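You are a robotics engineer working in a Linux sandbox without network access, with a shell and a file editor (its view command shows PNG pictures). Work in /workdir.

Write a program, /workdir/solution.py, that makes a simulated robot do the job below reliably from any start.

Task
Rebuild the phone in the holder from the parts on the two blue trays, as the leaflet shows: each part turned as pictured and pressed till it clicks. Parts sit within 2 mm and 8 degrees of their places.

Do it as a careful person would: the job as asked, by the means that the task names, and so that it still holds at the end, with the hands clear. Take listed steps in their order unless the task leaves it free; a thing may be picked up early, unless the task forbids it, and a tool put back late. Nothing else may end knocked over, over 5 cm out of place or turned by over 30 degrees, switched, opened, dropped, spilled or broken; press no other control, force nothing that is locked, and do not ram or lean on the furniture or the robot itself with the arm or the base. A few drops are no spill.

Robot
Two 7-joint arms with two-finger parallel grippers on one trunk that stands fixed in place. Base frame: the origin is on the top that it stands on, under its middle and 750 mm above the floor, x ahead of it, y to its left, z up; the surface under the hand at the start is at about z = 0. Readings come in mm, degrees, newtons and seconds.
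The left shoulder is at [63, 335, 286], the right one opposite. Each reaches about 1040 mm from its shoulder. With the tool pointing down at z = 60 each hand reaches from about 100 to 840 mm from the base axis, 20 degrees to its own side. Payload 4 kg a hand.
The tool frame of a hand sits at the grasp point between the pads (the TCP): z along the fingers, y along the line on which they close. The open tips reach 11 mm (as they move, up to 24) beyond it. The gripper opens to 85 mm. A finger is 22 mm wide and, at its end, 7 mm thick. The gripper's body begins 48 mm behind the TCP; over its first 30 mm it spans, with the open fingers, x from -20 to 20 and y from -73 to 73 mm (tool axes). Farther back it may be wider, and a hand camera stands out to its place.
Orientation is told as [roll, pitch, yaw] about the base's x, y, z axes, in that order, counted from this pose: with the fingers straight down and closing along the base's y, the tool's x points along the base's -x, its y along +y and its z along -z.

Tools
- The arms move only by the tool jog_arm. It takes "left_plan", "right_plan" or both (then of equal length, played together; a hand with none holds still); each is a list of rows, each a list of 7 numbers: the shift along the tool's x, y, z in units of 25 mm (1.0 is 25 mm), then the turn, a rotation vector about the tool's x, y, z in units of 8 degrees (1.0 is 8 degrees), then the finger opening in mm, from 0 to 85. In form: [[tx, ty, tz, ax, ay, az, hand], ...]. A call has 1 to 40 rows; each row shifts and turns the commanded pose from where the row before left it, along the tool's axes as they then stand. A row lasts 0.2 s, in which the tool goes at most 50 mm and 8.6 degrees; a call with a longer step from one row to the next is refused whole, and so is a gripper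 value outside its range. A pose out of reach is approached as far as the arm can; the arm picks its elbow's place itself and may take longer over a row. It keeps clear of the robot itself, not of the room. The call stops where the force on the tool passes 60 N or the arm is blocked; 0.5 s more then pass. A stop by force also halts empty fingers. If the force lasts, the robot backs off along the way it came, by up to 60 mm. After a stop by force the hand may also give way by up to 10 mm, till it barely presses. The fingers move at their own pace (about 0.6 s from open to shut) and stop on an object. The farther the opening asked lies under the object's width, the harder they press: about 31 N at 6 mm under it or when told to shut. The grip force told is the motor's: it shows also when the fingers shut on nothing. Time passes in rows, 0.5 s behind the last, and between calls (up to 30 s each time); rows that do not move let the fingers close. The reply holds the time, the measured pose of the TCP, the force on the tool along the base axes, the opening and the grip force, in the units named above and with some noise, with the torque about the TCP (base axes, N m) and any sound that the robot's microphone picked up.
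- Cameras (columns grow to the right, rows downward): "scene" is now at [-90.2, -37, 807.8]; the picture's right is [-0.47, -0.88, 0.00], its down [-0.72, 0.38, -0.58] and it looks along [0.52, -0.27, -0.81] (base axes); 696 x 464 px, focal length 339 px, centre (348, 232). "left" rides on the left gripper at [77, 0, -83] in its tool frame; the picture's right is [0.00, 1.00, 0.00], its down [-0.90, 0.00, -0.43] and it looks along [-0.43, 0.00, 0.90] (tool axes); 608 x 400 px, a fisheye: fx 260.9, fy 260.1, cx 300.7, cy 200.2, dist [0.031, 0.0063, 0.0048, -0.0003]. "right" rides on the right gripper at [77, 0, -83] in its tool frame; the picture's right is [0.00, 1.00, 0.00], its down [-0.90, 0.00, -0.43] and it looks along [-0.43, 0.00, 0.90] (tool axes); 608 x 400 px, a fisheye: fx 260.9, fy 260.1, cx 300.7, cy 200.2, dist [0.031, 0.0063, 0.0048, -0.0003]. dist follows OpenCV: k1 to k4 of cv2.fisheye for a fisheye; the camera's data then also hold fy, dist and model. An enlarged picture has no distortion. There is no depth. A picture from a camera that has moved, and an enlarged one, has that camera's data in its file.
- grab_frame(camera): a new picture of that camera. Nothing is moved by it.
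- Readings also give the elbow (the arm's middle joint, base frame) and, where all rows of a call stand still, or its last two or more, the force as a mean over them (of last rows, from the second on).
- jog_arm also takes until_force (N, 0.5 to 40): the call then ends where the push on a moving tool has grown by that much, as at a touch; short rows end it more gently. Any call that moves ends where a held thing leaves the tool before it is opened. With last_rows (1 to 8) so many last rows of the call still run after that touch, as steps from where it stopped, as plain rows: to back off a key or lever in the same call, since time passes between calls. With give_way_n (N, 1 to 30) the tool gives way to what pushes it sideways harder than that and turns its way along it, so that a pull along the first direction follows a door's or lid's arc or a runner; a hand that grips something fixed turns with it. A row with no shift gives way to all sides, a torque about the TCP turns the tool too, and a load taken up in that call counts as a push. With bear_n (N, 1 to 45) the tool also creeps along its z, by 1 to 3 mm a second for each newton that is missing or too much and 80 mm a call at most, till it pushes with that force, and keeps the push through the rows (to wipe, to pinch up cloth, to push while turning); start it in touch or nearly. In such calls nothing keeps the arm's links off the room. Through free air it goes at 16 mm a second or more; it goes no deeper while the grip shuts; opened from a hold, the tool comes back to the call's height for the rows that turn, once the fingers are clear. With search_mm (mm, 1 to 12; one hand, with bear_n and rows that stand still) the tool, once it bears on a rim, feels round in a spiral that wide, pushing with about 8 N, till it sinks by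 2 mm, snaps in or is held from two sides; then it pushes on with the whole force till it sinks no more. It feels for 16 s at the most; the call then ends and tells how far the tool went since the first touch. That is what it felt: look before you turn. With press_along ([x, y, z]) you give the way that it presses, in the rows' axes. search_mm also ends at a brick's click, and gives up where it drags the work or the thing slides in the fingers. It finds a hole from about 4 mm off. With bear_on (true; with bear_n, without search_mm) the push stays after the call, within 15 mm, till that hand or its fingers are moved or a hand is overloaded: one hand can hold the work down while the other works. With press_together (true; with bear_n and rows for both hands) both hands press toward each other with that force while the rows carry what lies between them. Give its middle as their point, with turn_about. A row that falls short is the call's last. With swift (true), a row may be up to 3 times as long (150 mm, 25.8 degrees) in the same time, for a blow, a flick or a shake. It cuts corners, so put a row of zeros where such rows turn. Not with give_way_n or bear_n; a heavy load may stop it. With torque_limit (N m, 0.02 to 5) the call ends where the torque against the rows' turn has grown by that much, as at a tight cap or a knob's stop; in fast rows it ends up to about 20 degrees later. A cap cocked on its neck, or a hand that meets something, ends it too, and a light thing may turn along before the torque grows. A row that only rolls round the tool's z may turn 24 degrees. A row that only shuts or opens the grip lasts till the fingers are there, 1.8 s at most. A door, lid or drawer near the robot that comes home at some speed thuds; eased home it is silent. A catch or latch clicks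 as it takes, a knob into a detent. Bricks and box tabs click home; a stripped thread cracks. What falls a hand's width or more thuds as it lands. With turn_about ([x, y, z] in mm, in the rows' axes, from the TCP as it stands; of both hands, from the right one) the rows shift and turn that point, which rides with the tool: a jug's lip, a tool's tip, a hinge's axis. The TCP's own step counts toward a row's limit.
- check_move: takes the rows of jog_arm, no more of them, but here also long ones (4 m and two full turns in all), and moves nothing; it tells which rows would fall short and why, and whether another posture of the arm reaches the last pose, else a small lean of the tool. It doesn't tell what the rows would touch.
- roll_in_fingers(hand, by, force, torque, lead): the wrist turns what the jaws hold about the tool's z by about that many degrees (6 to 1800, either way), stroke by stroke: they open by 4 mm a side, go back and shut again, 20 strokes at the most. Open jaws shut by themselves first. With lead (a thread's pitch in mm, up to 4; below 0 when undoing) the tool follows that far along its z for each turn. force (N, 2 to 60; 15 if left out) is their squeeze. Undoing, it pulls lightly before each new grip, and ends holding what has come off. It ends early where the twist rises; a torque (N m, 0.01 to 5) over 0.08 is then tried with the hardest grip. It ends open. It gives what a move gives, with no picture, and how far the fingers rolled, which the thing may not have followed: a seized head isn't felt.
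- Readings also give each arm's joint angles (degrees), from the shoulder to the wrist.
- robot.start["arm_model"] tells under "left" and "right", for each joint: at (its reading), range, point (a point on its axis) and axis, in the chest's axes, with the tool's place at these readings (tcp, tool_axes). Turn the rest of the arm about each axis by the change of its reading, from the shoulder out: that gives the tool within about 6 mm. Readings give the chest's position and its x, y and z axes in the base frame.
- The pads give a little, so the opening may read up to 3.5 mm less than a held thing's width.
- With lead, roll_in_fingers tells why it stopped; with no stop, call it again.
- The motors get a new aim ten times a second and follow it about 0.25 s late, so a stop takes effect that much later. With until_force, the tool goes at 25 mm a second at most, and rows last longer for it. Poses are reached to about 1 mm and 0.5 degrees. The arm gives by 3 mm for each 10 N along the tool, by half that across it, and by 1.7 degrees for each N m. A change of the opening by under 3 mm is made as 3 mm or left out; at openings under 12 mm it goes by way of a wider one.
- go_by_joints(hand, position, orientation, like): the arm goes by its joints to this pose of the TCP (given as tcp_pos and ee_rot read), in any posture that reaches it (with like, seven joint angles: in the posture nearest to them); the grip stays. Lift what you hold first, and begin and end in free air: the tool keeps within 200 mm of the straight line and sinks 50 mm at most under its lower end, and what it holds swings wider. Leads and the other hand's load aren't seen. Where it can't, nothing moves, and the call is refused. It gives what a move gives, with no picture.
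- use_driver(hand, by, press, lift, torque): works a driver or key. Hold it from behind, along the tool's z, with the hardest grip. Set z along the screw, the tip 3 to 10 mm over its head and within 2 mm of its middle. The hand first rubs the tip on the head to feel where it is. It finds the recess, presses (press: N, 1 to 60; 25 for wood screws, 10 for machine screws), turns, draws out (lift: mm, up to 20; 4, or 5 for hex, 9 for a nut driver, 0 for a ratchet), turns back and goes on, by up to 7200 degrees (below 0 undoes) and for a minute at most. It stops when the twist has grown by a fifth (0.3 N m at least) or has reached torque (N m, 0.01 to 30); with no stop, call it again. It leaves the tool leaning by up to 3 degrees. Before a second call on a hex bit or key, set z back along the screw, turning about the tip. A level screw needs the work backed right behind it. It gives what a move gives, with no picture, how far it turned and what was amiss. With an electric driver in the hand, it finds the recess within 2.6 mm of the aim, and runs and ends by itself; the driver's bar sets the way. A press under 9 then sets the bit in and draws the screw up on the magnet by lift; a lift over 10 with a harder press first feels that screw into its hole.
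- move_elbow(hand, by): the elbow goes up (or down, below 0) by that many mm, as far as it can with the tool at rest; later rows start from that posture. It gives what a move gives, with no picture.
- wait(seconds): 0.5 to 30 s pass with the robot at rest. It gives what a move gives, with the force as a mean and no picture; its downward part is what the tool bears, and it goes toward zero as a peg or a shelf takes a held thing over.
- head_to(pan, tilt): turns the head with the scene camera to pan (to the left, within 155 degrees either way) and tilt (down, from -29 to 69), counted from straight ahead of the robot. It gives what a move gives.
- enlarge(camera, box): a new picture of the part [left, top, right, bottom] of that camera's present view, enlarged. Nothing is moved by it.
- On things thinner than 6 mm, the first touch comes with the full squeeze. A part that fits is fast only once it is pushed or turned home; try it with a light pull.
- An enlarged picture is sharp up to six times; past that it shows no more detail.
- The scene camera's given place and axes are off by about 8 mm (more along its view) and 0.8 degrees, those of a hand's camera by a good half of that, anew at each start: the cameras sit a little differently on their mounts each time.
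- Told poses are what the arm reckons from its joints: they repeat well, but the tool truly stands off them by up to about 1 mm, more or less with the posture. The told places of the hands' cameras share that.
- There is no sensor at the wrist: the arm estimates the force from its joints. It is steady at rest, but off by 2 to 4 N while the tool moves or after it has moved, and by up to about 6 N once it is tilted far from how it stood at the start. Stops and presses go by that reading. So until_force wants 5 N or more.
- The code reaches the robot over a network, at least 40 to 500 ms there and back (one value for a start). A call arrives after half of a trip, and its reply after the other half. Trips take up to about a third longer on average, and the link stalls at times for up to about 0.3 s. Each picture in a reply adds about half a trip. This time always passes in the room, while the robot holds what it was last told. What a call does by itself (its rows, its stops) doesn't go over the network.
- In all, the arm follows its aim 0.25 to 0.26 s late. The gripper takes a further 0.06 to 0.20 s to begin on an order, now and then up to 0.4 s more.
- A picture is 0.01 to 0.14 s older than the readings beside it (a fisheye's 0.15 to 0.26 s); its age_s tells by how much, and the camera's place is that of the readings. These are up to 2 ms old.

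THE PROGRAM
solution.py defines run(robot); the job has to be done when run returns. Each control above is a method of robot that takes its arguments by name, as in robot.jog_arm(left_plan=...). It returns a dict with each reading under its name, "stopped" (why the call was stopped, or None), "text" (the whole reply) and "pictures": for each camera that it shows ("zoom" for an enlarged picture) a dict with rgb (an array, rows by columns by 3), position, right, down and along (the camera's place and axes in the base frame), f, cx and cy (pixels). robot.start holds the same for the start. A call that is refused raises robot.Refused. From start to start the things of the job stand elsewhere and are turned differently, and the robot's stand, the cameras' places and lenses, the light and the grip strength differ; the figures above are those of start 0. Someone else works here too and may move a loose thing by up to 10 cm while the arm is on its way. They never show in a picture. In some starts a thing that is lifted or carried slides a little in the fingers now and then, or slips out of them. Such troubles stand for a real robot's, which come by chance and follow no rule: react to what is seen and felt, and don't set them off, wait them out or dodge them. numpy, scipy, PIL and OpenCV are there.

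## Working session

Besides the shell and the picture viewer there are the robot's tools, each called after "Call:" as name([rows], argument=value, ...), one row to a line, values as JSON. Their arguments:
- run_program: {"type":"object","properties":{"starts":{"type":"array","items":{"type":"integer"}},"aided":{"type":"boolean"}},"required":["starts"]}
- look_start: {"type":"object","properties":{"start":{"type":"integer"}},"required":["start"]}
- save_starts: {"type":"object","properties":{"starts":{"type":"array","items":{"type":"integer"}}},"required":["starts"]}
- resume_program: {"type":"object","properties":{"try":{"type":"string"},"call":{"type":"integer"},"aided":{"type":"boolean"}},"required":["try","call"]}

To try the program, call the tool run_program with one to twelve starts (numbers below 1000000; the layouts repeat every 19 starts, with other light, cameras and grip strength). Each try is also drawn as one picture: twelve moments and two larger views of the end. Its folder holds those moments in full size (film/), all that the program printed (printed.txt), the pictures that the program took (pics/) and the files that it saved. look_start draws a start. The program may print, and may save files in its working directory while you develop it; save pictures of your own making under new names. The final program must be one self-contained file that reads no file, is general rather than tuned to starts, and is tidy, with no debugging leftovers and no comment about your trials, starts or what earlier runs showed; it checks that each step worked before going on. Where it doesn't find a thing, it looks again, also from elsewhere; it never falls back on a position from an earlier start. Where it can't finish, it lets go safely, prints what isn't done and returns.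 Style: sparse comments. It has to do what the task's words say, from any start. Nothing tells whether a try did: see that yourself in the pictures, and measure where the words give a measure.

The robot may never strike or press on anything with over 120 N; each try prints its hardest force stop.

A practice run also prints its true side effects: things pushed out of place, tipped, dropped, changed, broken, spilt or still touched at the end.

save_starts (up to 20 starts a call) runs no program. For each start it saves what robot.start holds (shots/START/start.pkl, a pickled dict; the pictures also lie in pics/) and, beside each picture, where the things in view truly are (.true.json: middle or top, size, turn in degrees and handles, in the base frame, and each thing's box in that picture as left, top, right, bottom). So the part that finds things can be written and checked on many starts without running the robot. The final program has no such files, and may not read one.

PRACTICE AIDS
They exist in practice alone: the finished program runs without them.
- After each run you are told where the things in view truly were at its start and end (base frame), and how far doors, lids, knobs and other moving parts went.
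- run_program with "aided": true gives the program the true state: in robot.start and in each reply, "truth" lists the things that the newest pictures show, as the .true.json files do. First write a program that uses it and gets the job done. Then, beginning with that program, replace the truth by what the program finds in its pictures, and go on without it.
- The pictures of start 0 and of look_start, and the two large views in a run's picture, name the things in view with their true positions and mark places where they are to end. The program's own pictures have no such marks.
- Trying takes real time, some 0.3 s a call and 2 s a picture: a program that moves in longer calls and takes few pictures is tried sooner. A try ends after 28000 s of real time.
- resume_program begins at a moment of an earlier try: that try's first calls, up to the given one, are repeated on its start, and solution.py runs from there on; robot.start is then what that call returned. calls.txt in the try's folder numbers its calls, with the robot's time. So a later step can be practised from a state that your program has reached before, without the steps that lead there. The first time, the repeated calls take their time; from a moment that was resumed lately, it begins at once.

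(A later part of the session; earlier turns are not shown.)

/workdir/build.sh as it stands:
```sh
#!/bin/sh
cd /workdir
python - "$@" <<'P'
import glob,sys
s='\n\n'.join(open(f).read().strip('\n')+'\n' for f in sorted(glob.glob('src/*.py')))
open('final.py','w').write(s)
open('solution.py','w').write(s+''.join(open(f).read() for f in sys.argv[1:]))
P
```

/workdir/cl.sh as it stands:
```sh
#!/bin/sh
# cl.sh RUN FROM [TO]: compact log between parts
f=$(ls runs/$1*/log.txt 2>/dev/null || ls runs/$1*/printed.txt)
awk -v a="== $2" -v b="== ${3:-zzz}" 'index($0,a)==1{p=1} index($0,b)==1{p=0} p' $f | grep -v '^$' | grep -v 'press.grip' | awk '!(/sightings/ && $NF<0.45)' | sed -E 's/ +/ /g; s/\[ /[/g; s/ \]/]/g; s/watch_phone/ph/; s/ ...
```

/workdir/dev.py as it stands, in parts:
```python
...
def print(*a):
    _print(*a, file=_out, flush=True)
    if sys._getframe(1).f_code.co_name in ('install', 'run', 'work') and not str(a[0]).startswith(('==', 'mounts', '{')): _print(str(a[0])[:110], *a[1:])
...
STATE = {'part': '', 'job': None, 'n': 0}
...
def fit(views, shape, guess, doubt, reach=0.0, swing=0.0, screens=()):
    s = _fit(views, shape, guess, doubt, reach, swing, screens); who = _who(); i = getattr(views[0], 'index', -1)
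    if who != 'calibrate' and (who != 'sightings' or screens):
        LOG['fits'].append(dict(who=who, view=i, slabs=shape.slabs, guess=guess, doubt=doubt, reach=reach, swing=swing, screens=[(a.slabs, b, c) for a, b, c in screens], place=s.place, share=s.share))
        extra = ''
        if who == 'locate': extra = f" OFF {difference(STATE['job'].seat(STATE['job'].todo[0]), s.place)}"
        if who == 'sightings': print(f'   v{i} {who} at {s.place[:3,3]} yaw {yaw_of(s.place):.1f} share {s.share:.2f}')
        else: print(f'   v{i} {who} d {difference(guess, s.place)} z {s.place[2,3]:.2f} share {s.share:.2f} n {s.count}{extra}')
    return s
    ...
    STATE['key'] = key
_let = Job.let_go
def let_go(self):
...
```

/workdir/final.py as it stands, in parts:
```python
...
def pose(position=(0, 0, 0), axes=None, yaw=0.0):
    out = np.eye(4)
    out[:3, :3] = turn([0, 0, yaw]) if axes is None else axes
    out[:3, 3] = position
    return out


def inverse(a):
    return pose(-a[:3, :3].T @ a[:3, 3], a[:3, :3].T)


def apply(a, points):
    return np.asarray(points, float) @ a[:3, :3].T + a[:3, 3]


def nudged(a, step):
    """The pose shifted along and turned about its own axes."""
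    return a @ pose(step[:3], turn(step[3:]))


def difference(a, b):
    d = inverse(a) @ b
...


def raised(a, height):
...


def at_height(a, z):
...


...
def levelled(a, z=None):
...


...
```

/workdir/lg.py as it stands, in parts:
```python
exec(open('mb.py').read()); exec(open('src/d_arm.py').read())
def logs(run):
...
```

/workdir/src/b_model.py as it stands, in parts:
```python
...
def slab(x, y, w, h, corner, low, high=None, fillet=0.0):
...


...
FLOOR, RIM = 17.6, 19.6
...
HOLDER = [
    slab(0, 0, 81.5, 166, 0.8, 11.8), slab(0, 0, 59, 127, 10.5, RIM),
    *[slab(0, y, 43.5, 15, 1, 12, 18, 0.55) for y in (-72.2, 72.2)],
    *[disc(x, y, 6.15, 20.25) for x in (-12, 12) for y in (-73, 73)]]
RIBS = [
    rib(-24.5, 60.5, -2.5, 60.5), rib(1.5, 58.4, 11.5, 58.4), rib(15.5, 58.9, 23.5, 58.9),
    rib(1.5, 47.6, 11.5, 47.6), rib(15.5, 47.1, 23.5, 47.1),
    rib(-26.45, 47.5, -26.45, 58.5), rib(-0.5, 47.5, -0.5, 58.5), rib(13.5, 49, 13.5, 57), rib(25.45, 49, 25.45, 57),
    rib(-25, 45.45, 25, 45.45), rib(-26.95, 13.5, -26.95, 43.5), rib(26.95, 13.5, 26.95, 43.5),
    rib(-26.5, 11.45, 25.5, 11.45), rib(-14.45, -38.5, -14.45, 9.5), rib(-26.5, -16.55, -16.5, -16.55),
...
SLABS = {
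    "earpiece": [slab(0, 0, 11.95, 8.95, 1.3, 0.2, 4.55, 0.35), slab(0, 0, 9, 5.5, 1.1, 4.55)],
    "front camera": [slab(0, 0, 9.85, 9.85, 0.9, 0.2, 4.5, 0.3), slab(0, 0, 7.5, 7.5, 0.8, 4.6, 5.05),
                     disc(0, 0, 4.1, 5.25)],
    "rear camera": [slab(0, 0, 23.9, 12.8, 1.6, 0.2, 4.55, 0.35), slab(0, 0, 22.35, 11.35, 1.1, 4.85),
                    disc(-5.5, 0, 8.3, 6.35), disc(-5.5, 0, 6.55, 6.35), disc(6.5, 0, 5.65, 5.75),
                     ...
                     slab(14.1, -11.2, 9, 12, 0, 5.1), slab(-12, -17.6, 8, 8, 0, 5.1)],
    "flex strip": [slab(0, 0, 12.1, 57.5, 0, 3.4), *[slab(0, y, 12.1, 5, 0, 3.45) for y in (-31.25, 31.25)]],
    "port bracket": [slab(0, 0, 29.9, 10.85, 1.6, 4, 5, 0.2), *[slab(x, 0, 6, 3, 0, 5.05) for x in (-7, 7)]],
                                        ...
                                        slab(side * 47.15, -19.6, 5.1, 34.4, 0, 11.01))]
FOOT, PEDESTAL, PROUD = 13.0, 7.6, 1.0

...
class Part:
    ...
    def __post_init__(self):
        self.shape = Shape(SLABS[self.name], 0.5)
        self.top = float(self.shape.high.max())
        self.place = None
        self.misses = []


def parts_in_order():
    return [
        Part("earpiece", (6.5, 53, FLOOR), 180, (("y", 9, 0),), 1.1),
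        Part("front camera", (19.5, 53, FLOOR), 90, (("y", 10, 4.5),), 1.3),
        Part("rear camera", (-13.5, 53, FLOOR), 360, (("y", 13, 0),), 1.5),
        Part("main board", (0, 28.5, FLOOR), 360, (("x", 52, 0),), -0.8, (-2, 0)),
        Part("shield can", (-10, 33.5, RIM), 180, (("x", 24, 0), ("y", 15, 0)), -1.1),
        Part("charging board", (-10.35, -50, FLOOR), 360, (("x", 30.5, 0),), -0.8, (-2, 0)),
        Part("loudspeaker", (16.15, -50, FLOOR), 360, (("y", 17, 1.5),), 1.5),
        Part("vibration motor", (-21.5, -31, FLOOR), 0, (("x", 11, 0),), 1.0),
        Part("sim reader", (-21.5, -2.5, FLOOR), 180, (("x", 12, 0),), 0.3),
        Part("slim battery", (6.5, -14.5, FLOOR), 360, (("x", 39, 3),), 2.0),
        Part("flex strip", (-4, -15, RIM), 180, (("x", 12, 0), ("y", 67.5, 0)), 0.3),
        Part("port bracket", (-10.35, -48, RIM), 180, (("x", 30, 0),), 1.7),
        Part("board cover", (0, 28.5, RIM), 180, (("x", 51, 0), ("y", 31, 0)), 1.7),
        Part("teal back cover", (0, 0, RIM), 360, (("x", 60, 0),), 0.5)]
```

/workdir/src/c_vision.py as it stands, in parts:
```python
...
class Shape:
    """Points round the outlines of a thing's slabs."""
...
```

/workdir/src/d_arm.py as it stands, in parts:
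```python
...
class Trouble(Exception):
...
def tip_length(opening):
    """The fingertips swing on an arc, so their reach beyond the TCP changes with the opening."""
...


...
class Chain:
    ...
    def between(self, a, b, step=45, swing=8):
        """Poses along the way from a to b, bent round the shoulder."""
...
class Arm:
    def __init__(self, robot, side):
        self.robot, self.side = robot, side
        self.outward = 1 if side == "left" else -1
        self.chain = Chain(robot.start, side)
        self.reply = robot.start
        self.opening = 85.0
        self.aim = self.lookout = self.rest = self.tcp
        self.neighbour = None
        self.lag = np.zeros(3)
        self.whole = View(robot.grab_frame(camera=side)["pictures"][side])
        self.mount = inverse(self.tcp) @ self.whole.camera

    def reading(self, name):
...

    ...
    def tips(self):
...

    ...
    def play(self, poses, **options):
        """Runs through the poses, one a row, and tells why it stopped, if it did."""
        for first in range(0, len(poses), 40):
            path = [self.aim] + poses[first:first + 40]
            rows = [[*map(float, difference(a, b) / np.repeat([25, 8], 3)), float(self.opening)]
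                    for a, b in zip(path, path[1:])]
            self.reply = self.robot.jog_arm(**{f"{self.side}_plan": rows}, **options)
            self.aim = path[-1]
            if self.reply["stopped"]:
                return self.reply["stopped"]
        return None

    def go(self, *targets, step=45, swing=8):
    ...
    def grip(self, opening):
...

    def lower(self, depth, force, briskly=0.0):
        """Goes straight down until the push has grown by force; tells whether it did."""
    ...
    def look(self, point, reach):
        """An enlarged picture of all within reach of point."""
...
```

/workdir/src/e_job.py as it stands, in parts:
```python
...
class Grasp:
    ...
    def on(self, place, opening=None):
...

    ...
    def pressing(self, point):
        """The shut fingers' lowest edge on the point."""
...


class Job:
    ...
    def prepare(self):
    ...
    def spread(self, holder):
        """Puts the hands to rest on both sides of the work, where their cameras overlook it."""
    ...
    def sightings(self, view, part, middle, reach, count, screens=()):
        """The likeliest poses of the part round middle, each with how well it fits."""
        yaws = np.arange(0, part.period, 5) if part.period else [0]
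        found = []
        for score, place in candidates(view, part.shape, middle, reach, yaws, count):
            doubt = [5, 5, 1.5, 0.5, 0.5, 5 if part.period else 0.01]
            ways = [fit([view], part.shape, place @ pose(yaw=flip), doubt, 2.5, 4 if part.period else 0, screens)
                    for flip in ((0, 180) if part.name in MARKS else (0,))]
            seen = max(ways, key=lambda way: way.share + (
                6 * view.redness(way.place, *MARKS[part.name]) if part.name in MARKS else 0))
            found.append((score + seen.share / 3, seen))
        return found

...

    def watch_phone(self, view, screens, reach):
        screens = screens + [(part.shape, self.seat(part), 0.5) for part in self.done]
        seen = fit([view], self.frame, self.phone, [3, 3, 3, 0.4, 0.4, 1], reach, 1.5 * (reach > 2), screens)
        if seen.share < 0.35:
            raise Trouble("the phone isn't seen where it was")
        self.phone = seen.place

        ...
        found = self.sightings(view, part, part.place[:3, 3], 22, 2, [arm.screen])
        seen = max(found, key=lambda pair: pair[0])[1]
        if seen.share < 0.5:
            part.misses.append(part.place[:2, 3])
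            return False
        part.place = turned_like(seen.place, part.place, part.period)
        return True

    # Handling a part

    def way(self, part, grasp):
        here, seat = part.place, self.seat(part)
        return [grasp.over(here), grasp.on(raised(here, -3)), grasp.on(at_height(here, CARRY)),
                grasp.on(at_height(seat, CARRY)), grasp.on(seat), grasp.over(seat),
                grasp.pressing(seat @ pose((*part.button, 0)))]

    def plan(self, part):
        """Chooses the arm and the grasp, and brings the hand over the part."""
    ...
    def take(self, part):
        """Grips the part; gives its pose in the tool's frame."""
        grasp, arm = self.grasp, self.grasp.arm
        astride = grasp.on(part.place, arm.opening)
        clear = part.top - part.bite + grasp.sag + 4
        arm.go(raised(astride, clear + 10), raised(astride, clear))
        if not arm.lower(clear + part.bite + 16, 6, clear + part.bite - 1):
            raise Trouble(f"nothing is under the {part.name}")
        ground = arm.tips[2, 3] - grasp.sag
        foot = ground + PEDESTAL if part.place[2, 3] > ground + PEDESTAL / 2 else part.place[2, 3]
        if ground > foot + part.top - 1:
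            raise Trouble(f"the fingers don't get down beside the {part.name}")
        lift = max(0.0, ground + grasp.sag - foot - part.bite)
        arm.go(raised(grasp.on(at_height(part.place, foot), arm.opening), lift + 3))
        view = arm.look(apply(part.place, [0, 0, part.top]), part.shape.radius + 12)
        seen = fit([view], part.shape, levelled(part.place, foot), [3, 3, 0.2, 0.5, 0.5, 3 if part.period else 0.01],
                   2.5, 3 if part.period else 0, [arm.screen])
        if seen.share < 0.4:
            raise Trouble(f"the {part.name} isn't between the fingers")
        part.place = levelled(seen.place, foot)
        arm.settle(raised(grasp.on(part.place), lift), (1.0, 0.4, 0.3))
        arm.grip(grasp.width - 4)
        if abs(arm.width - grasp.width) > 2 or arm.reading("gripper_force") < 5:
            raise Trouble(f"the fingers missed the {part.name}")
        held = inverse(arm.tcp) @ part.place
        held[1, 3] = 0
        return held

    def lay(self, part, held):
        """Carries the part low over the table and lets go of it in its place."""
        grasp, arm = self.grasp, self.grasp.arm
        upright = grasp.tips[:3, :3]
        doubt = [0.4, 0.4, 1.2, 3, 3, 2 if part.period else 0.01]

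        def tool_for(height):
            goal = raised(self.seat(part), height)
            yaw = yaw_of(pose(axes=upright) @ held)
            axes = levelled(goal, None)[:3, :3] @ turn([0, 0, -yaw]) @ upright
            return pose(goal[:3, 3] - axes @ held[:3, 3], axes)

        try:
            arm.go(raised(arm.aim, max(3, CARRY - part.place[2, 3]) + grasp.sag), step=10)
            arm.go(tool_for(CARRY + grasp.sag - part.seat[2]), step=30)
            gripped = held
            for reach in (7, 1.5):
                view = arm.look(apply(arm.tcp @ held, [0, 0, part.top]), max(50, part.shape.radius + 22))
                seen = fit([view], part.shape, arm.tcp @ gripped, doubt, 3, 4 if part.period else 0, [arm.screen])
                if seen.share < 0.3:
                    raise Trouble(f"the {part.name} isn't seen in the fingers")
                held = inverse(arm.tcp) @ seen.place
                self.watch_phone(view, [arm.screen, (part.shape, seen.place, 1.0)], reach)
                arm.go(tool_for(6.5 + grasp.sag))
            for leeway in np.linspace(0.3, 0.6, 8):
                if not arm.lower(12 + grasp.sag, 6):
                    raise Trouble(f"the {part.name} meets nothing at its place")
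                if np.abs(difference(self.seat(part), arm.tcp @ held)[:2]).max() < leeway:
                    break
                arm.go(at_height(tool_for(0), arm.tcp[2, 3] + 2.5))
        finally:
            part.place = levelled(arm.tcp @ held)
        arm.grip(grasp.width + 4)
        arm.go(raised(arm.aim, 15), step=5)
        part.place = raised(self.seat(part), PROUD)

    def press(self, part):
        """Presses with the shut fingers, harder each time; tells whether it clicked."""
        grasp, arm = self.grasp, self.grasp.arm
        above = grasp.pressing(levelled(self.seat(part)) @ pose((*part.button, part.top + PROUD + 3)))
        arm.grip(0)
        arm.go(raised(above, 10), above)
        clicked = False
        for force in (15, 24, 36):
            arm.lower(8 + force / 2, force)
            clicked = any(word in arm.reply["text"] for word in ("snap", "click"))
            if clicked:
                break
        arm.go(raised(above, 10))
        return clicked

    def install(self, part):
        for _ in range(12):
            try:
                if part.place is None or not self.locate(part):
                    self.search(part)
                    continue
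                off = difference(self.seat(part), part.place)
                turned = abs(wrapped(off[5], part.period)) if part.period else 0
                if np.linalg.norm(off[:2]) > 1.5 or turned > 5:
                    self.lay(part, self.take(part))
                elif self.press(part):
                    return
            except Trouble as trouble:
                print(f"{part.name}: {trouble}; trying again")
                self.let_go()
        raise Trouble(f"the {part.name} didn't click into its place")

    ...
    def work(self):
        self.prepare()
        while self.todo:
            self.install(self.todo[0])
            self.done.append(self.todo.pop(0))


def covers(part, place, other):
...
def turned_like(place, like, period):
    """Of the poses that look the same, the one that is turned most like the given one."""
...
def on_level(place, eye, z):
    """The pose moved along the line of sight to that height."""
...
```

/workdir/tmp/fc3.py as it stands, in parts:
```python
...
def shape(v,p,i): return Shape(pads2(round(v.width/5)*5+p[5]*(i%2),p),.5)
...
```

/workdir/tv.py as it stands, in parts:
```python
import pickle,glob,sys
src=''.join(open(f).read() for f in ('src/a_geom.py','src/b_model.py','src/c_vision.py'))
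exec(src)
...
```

```bash
cd /workdir && python - <<'E'
s=open('src/e_job.py').read()
def rep(a,b,end=None):
    global s
    if end: i=s.index(a); a=s[i:s.index(end,i)]
    assert a in s, a
    s=s.replace(a,b)
rep('''    def watch_phone(self''','''    def watch_phone(self, view, screens, part):
        """Finds the phone as this posture of the arm has it: along the line of sight by eye, in height by touch."""
        level = np.mean(self.grasp.arm.levels or self.phone[2, 3])
        seen = fit([view], self.frame, levelled(self.phone, level), [3, 3, 0.01, 0.01, 0.01, 1], 3.5, 0.5, screens)
        seen = fit([view], self.frame, seen.place, [3, 3, 3, 0.4, 0.4, 1], screens=screens)
        if seen.share < 0.35:
            raise Trouble("the phone isn't seen where it was")
        seat = on_level(seen.place @ pose(part.seat), view.camera[:3, 3], level + part.seat[2])
        self.phone = seat @ inverse(pose(part.seat))

    def locate(self, part):
        """Looks closely at where the part was; tells whether it is there."""
        self.plan(part)
        arm = self.grasp.arm
        view = arm.look(apply(part.place, [0, 0, part.top]), max(55, part.shape.radius + 25))
        found = self.sightings(view, part, part.place[:3, 3], 22, 2, [arm.screen])
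        seen = max(found, key=lambda pair: pair[0])[1]
        if np.linalg.norm(difference(self.seat(part), part.place)[:2]) < 6:
            self.watch_phone(view, [arm.screen, (part.shape, part.place, 1.0)], part)
            screens = [arm.screen, (self.frame, self.phone, -0.1)]
            guesses = turned_like(seen.place, part.place, part.period), raised(self.seat(part), PROUD)
            seen = max((fit([view], part.shape, guess, part.doubt(2, 2, 1, 4, 4, 3), 1, 0, screens)
                        for guess in guesses), key=share)
            seen.place = on_level(seen.place, view.camera[:3, 3], self.seat(part)[2, 3] + 1.2 * PROUD)
        if seen.share < 0.5:
            part.misses.append(part.place[:2, 3])
            return False
        part.place = turned_like(seen.place, part.place, part.period)
        return True

''','    # Handling a part')
rep("        foot = ground + PEDESTAL if","""        foot = min(ground, ground + PEDESTAL, key=lambda z: abs(z - part.place[2, 3]))
        if foot > ground:
            arm.levels.append(ground - TRAY)
        elif abs(foot - part.place[2, 3]) > 2 or foot > RIM - 3:
            foot = part.place[2, 3]
""","        if ground > foot")
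rep("[3, 3, 0.2, 0.5, 0.5, 3 if part.period else 0.01]","part.doubt(3, 3, 0.2, 0.5, 0.5, 3)")
rep("part.place = levelled(seen.place, foot)","part.place = on_level(seen.place, view.camera[:3, 3], foot)")
rep("[0.4, 0.4, 1.2, 3, 3, 2 if part.period else 0.01]","part.doubt(0.4, 0.4, 1.2, 3, 3, 2)")
rep("[5, 5, 1.5, 0.5, 0.5, 5 if part.period else 0.01]","part.doubt(5, 5, 1.5, 0.5, 0.5, 5)")
rep("for reach in (7, 1.5):","for _ in range(2):")
rep("(part.shape, seen.place, 1.0)], reach)","(part.shape, seen.place, 1.0)], part)")
rep("            for leeway in np.linspace(0.3, 0.6, 8):","""            for leeway in (0.55, 0.7, np.inf):
                if not arm.lower(12 + grasp.sag, 6):
                    raise Trouble(f"the {part.name} meets nothing at its place")
                miss = (arm.tcp @ held - self.seat(part))[:2, 3]
                if np.abs(miss).max() < leeway:
                    break
                arm.go(pose((*-miss / 2, 2.5)) @ arm.aim)
""","        finally:")
rep("    def press(self, part):",'''    def slide(self, part, goal):
        """Lays the shut fingers lightly on the part and draws it to the goal."""
        grasp, arm = self.grasp, self.grasp.arm
        here, there = (grasp.pressing(levelled(place) @ pose((*part.button, part.top + 4)))
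                       for place in (part.place, goal))
        arm.grip(0)
        arm.go(raised(here, 10), here)
        if np.abs(difference(here, there) / [1, 1, np.inf, 3, 3, 3]).max() > 0.7:
            arm.lower(14, 5)
            down = raised(arm.aim, -1.4)
            arm.play([down] * 2 + arm.chain.between(down, at_height(pose(arm.lag) @ there, down[2, 3]), 1.5, 2))

    def press(self, part):
        """Presses with the shut fingers, harder each time; tells whether it clicked."""
        arm = self.grasp.arm
        self.slide(part, self.seat(part))
        for force in (15, 24, 36):
            arm.lower(10 + force / 2, force)
            if arm.clicked:
                break
        arm.go(raised(arm.aim, 18))
        return arm.clicked

''',"    def install")
rep("if np.linalg.norm(off[:2]) > 1.5 or turned > 5:\n","if np.linalg.norm(off[:2]) > 4 or np.radians(turned) * part.shape.radius > 2.5:\n                    self.grasp.arm.clicked = False\n")
rep("            self.done.append(self.todo.pop(0))\n","            self.done.append(self.todo.pop(0))\n            self.frame = Shape(HOLDER + RIBS + [s for part in self.done for s in part.seated])\n")
open('src/e_job.py','w').write(s)
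s=open('src/b_model.py').read()
rep("FOOT, PEDESTAL, PROUD = 13.0, 7.6, 1.0","TRAY, FOOT, PEDESTAL, PROUD = 5.4, 13.0, 7.6, 1.0")
rep("        self.misses = []\n","""        self.misses = []
        x, y, z = self.seat
        self.seated = [np.add(s, (x, y, 0, 0, 0, z, z, 0)) for s in SLABS[self.name]]

    def doubt(self, *spread):
        return [*spread[:5], spread[5] if self.period else 0.01]
""")
rep('(("x", 12, 0), ("y", 67.5, 0)), 0.3)','(("x", 12, 23), ("x", 12, -23)), 0.3)')
rep("slab(0, 0, 12.1, 57.5, 0, 3.4)","slab(0, 0, 12.1, 57.5, 0, 3.08, 3.4)")
open('src/b_model.py','w').write(s)
s=open('src/d_arm.py').read()
rep("        self.lag = np.zeros(3)\n        self.whole","        self.lag = np.zeros(3)\n        self.levels = []\n        self.clicked = False\n        self.whole")
rep("            self.aim = path[-1]\n","            self.aim = path[-1]\n            self.clicked |= any(word in self.reply[\"text\"] for word in (\"snap\", \"click\"))\n")
open('src/d_arm.py','w').write(s)
d=open('dev.py').read()
d=d.replace("""        if who == 'locate': extra = f" OFF {difference(STATE['job'].seat(STATE['job'].todo[0]), s.place)}"\n""","")
d=d.replace("if who != 'calibrate' and (who != 'sightings' or screens):","if who != 'calibrate' and (who != 'sightings' or screens) and not (who == 'watch_phone' and reach):")
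d=d.replace("_let = Job.let_go","""_loc = Job.locate
def locate(self, part):
    ok = _loc(self, part); d = difference(self.seat(part), part.place)
    if np.hypot(*d[:2]) < 15: print('  OFF', ok, d[[0, 1, 5]], 'level', round(self.phone[2, 3], 2))
    return ok
Job.locate = locate
_let = Job.let_go""")
open('dev.py','w').write(d)
E
cat > exp.py <<'E'
def _run(robot):
    job = Job(robot); job.prepare(); STATE['job'] = job
    P = {p.name: p for p in job.todo}
    spots = [(415, -70), (415, 0), (415, 60), (470, 60), (470, -70), (470, 0)]
    for name, (sx, sy) in zip(('main board', 'shield can', 'charging board', 'sim reader', 'flex strip', 'vibration motor'), spots):
        part = P[name]; STATE['part'] = name; print('==', name); home = None
        try:
            job.locate(part); g, arm = job.grasp, job.grasp.arm; home = part.place
            held = job.take(part); goal = pose((sx, job.phone[1, 3] + sy, 0), yaw=-90)
            arm.go(raised(arm.aim, 20)); arm.go(g.on(raised(goal, 33))); arm.lower(40, 6, 26); arm.grip(g.width + 6); arm.go(raised(arm.aim, 15))
            part.place = goal; job.locate(part); g, arm = job.grasp, job.grasp.arm
            want = nudged(levelled(part.place), [5, 3, 0, 0, 0, 10]); job.slide(part, want); arm.go(raised(arm.aim, 15))
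            job.locate(part); print('  DRAG miss', difference(want, part.place))
            for pre in (0, 1.5):
                g, arm = job.grasp, job.grasp.arm
                part.place = levelled(part.place, 0); ast = g.on(part.place, g.width + 5); arm.opening = g.width + 5
                arm.go(raised(ast, 8)); arm.lower(16, 6); z = arm.tips[2, 3]
                dz = (tip_length(g.width) - tip_length(arm.opening))
                arm.play([raised(arm.aim, 2)] * 2 + [raised(arm.aim, -pre + dz)] * 2)
                arm.grip(g.width - 3); p0 = levelled(part.place, z); held = inverse(arm.tcp) @ p0
                arm.go(raised(arm.aim, 10), step=5)
                v = arm.look(apply(arm.tcp @ held, [0, 0, part.top]), part.shape.radius + 12)
                s = fit([v], part.shape, arm.tcp @ held, part.doubt(.4, .4, 1.2, 3, 3, 2), 3, 4 if part.period else 0, [arm.screen])
                print('  FLAT', pre, 'w', arm.width, arm.reading('gripper_force'), round(s.share, 2))
                arm.go(pose((60, 0, 0)) @ arm.aim, arm.aim, step=30); print('  after carry', arm.width, arm.reading('gripper_force'))
                arm.lower(16, 6); arm.grip(g.width + 6); arm.go(raised(arm.aim, 15)); job.locate(part)
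        except Trouble as t: print(name, t); _let(job)
E
./build.sh dev.py exp.py
```

```text
(no output)
```

Call:
run_program(starts=[7])

```text
start 7: the program ran to its end; ended at 520 s after 252 calls; force stops 0; side effects: none; picture: runs/025_start7/film.png
truly, at the start (base frame, mm): rear camera middle [291.0, 177.0, 16.0], turned -106.0 degrees; earpiece middle [274.0, 118.0, 15.0], turned -106.0 degrees; front camera middle [258.0, 60.0, 16.0], turned -106.0 degrees; main board middle [344.0, -226.0, 15.0], turned -106.0 degrees; shield can middle [237.0, 192.0, 14.0], turned -106.0 degrees; charging board middle [218.0, 133.0, 16.0], turned -106.0 degrees; loudspeaker middle [204.0, 75.0, 16.0], turned -106.0 degrees; sim reader middle [183.0, 207.0, 15.0], turned -106.0 degrees; vibration motor middle [166.0, 148.0, 15.0], turned -106.0 degrees; slim battery middle [328.0, -301.0, 16.0], turned -106.0 degrees; flex strip middle [242.0, -276.0, 15.0], turned -106.0 degrees; board cover middle [264.0, -202.0, 15.0], turned -106.0 degrees; port bracket middle [150.0, 90.0, 15.0], turned -106.0 degrees; teal back cover middle [263.0, -366.0, 16.0], turned -106.0 degrees; phone leaflet middle [573.0, -52.0, 133.0], turned -91.0 degrees; thumb nut middle [386.0, 296.0, 14.0], turned -90.0 degrees
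truly, at the end (base frame, mm): rear camera middle [291.0, 177.0, 16.0], turned -106.0 degrees; earpiece middle [274.0, 118.0, 15.0], turned -106.0 degrees; front camera middle [258.0, 60.0, 16.0], turned -106.0 degrees; main board middle [420.0, -133.0, 2.0], turned -86.0 degrees; shield can middle [426.0, -49.0, 1.0], turned -84.0 degrees; charging board middle [416.0, 10.0, 3.0], turned -81.0 degrees; loudspeaker middle [204.0, 75.0, 16.0], turned -106.0 degrees; sim reader middle [471.0, 6.0, 2.0], turned -82.0 degrees; vibration motor middle [472.0, -58.0, 2.0], turned -78.0 degrees; slim battery middle [328.0, -301.0, 16.0], turned -106.0 degrees; flex strip middle [242.0, -276.0, 15.0], turned -106.0 degrees; board cover middle [264.0, -202.0, 15.0], turned -106.0 degrees; port bracket middle [150.0, 90.0, 15.0], turned -106.0 degrees; teal back cover middle [263.0, -366.0, 16.0], turned -106.0 degrees; phone leaflet middle [647.0, -55.0, 133.0], turned -92.0 degrees; large blue kitting tray middle [281.0, -290.0, 9.0], turned -106.0 degrees
times None
```

```bash
cd /workdir; ./cl.sh 025 main | grep -v -E " s \[|grasp|take\."
```

```text
== main board
 v6 take d [0.53 -0.36 0.48 0.09 -0.19 -0.18] z 12.59 s0.83 n 914
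102 l _run.lower tips [414.8 -120.5 0.18] F [-1.3 0.1 -0.1] w 52.0 17.3 STOP 
104 l _run.grip tips [414.8 -120.6 1.32] F [-0.9 -0.3 -0.7] w 58.0 0.1 
110 l slide.grip tips [415. -120.9 50.86] F [-1.2 0.3 -0.3] w 0.0 22.0 
114 l slide.lower tips [416.2 -119. 1.86] F [-0.2 1.3 1.] w 0.0 21.2 STOP 
116 l _run.slide tips [418.85 -123.43 1.86] F [0.2 2.5 2.1] w 0.0 21.5 
 DRAG miss [-1.31 -0.06 -0.3 0.08 -0.19 -5.12]
126 l _run.lower tips [418.53 -125.24 0.17] F [-1.2 0.2 1.9] w 56.4 0.1 STOP 
127 l run._run tips [418.62 -124.1 0.97] F [-0.4 -0.6 0.4] w 56.4 0.1 
134 l _run.grip tips [419.06 -124.77 1.45] F [-1. -0.3 3.4] w 49.1 0.3 
 v9 _run d [-1.69 2.23 -0.84 -2.46 1.98 -0.97] z 8.23 s0.42 n 835
 FLAT 0 w 49.1 0.1 0.42
 after carry 49.1 0.0
142 l _run.lower tips [421.92 -125.4 1.85] F [-1.7 0.8 0.9] w 49.7 0.6 STOP 
144 l _run.grip tips [421.92 -125.3 3.33] F [-1.6 0.6 -0.5] w 58.5 0.0 
153 l _run.lower tips [418.6 -124.9 -0.15] F [-1.9 0.3 0.8] w 57.7 0.3 STOP 
154 l run._run tips [418.6 -124.8 -0.15] F [-2. -0.2 1.2] w 57.7 0.2 
157 l _run.grip tips [420.21 -126.05 2.59] F [-1.7 0.6 1.4] w 49.9 0.0 STOP ['stopped in row 2 (left hand): the held thing left the tool']
 v11 _run d [-0.62 2.31 -0.04 -0.82 0.11 -0.29] z 10.12 s0.29 n 859
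 FLAT 1.5 w 49.7 0.2 0.29
 after carry 49.7 0.0
166 l _run.lower tips [424.05 -127.62 1.19] F [-2.3 0.6 4.6] w 49.9 1.3 
168 l _run.grip tips [423.92 -126.93 3.24] F [-2. 0.9 -0.4] w 58.5 0.0 
== shield can
 v14 take d [-0.02 -0.35 0.23 -0.47 0.05 0.06] z 12.78 s0.90 n 304
207 r _run.lower tips [414.03 -49.67 0.16] F [-0.4 -0.3 1.] w 23.9 17.5 STOP 
208 r _run.grip tips [414.13 -49.78 0.48] F [0. -0.6 0.6] w 29.9 0.0 
214 r slide.grip tips [414.23 -49.77 53.26] F [-0.1 0.6 -1.] w 0.0 25.1 
218 r slide.lower tips [415.32 -48.93 2.16] F [-0.2 -0.5 1.] w 0.0 21.1 STOP 
220 r _run.slide tips [418.58 -53.21 2.06] F [-1.2 0.7 1.2] w 0.0 20.8 
 DRAG miss [-0.87 0.38 0.68 -0.23 -0.14 -4.69]
228 r _run.lower tips [418.35 -53.02 -0.06] F [0.5 1.1 1.7] w 28.1 0.1 STOP 
230 r run._run tips [418.35 -52.88 0.04] F [-0.5 0.3 -1.3] w 28.1 0.0 
231 r _run.grip tips [418.59 -52.77 0.06] F [0.1 0.5 -1.1] w 23.9 17.0 
 v17 _run d [-0.68 -0.39 0.36 -0.51 -0.18 0.06] z 10.30 s0.90 n 243
 FLAT 0 w 23.9 17.2 0.9
235 r _run.go tips [459.89 -53.53 10.13] F [0.2 -0.5 -0.1] w 21.3 0.0 STOP ['stopped in row 3 (right hand): the held thing left the tool']
shield can the right arm was stopped (stopped in row 3 (right hand): the held thing left the tool)
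== charging board
 v19 take d [0.16 -0.26 0.38 0.04 0.17 0.11] z 12.89 s0.81 n 320
261 r _run.lower tips [414.8 9.9 -0.28] F [-0.5 0.4 0.6] w 30.4 17.5 STOP 
262 r _run.grip tips [414.8 9.9 0.22] F [-0.6 0.4 0.6] w 36.4 0.1 
268 r slide.grip tips [414.7 10. 53.76] F [0.7 0.4 -1.] w 0.0 25.3 
273 r slide.lower tips [414.9 13. 2.16] F [1. -0.8 -0.2] w 0.0 21.2 STOP 
275 r _run.slide tips [417.36 7.49 1.66] F [-1.2 1.2 3.4] w 0.0 20.9 
 DRAG miss [-0.24 -0.25 -0.67 -0.07 0.14 -1.24]
284 r _run.lower tips [417.93 5.85 -0.15] F [-0.1 0.4 1.3] w 34.8 0.0 STOP 
286 r run._run tips [417.53 4.85 0.65] F [0.5 1.3 0.] w 34.8 0.1 
287 r _run.grip tips [418.22 5.49 1.64] F [-0.5 -0.3 3.8] w 28.1 0.7 
 v22 _run d [-0.14 -0.37 2.92 1.59 -0.97 -0.17] z 10.86 s0.33 n 223
 FLAT 0 w 28.1 0.0 0.33
 after carry 28.1 0.0
295 r _run.lower tips [418.42 5.15 1.94] F [-0.2 0.1 1.6] w 28.1 0.1 STOP 
297 r _run.grip tips [418.43 5.25 2.68] F [0. 0.5 0.3] w 36.9 0.0 
305 r _run.lower tips [418.7 7.7 0.11] F [-1. -0.6 3.8] w 32.5 2.7 STOP 
306 r run._run tips [418.6 7.6 0.03] F [-0.3 -0.2 2.9] w 35.6 0.4 
308 r _run.grip tips [418.8 7.7 0.] F [-0.5 -1.2 4.5] w 27.6 0.2 
 v24 _run d [-0.67 0.03 0.08 -1.57 -1.03 -1.69] z 8.40 s0.22 n 225
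 FLAT 1.5 w 27.6 0.1 0.22
 after carry 27.6 0.1
315 r _run.lower tips [419. 7.3 1.9] F [0.6 -0.7 0.5] w 27.6 0.1 STOP 
317 r _run.grip tips [419. 7.3 2.62] F [0.7 -0.2 -0.7] w 36.4 0.0 
== sim reader
 v27 take d [-0.27 0.37 0.1 -0.26 0.32 -0.23] z 12.33 s0.74 n 404
345 r _run.lower tips [469.86 9.56 -0.1] F [0.9 0. 0.7] w 12.0 19.6 STOP 
346 r _run.grip tips [469.86 9.56 -0.1] F [1.2 -0.1 0.] w 17.9 0.1 
351 r slide.grip tips [470.16 9.96 55.36] F [0.6 -0.7 -0.3] w 0.0 23.5 
355 r slide.lower tips [469.86 9.66 2.96] F [1.3 -0.9 1.8] w 0.0 21.0 STOP 
358 r _run.slide tips [472.29 5.48 3.06] F [-0.5 1.5 2.4] w 0.0 21.2 
 DRAG miss [-1.65 -0.09 0.13 -0.13 -0.32 -1.8]
366 r _run.lower tips [472.5 7.1 0.16] F [-0.6 -1.4 0.6] w 16.1 0.1 STOP 
368 r run._run tips [472.9 5.93 0.96] F [-1.7 -0.5 1.3] w 16.1 0.1 
370 r _run.grip tips [472.58 5.81 0.7] F [-0.9 -0.2 -0.7] w 12.0 17.8 
 v30 _run d [0.42 -0.14 0.14 0.42 0.24 0.06] z 9.70 s0.83 n 202
 FLAT 0 w 12.0 17.5 0.83
 after carry 12.0 17.6
378 r _run.lower tips [472.95 5.56 0.3] F [0.5 0.2 0.3] w 12.0 17.3 STOP 
380 r _run.grip tips [472.95 5.56 0.42] F [0.6 0.4 -0.3] w 18.5 0.0 
388 r _run.lower tips [472.74 5.91 -0.12] F [-0.9 -0.4 0.4] w 16.9 0.0 STOP 
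390 r run._run tips [472.94 6.11 -0.24] F [0.6 0.4 2.7] w 16.4 0.0 
392 r _run.grip tips [472.88 5.21 -0.1] F [1.3 0. 4.7] w 12.0 20.6 
 v32 _run d [0.51 -0.17 0.01 0.41 -0.49 0.14] z 8.69 s0.83 n 200
 FLAT 1.5 w 12.0 20.4 0.83
 after carry 12.0 19.7
400 r _run.lower tips [472.74 5.21 0.1] F [-0.4 -0.4 1.2] w 12.0 20.4 STOP 
402 r _run.grip tips [472.84 5.21 0.1] F [-0.3 -0.3 0.8] w 17.9 0.1 
== flex strip
flex strip nothing is under the flex strip
== vibration motor
 v36 take d [-0.12 -0.49 0.11 -0.32 0.02 0.] z 12.42 s0.92 n 120
461 r _run.lower tips [470.4 -50.2 0.] F [-0.2 -1.2 1.2] w 11.2 18.5 STOP 
463 r _run.grip tips [470.4 -50.3 -0.02] F [-0.2 -1. 0.7] w 16.9 0.1 
468 r slide.grip tips [469.7 -50. 56.06] F [1.3 -0.5 -0.5] w 0.0 24.7 
472 r slide.lower tips [470.8 -50.1 3.76] F [-0.4 -0.5 0.8] w 0.0 21.0 STOP 
474 r _run.slide tips [473.82 -55.46 3.76] F [0.8 1.8 2.9] w 0.0 20.7 
 DRAG miss [1.45 -0.83 -0.22 -0.14 0.03 -10.]
482 r _run.lower tips [473.46 -56.6 -0.27] F [-0.6 -0.2 1.4] w 14.8 0.1 STOP 
484 r run._run tips [473.66 -56.4 -0.17] F [0.1 0. -0.6] w 14.8 0.2 
486 r _run.grip tips [473.66 -56.4 -0.2] F [0.1 0. -0.6] w 10.9 17.9 
 v39 _run d [-0.34 -0.03 0.08 -0.41 0.38 -0.] z 10.32 s0.95 n 97
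 FLAT 0 w 10.9 17.3 0.95
 after carry 10.9 17.9
494 r _run.lower tips [473.66 -57.4 -0.1] F [-0.2 -1.1 0.1] w 10.9 18.0 STOP 
496 r _run.grip tips [473.76 -57.3 -0.02] F [0.1 -0.8 -0.7] w 16.9 0.2 
504 r _run.lower tips [474. -57.24 -0.34] F [0.1 -1. 0.6] w 16.1 0.1 STOP 
506 r run._run tips [473.6 -57.34 -0.34] F [0.2 -2.5 2.3] w 16.1 0.1 
508 r _run.grip tips [473.64 -56.7 -0.4] F [-0.5 -1.7 2.3] w 10.9 17.8 
 v41 _run d [-0.41 -0.21 0.46 -0.58 -0.55 0.] z 9.12 s0.94 n 97
 FLAT 1.5 w 10.9 17.5 0.94
 after carry 10.9 17.8
515 r _run.lower tips [473. -58.3 -0.2] F [-0.2 -0.6 1.2] w 10.9 18.0 STOP 
517 r _run.grip tips [473.04 -58.3 -0.22] F [-0.2 -0.5 0.8] w 16.9 0.0 
times None
```

```bash
cd /workdir
./cl.sh 025 flex vib; ls runs/025*/film
```

```text
== flex strip
 grasp ('left', 0, 90, 12, 'flex strip') [68. 58. -7. 55. 6. 68. -58.]
 v34 s [242.53 -275.84 12.36] yaw 73.6 s0.88
 v34 s [263.46 -282. 12.55] yaw 73.6 s0.55
425 l take.lower tips [263.89 -284.97 4.28] F [-1.4 3.3 4.7] w 20.0 1.4 
flex strip nothing is under the flex strip
00_0s.png
01_33s.png
02_77s.png
03_102s.png
04_133s.png
05_162s.png
06_203s.png
07_241s.png
08_299s.png
09_372s.png
10_442s.png
11_520s.png
```

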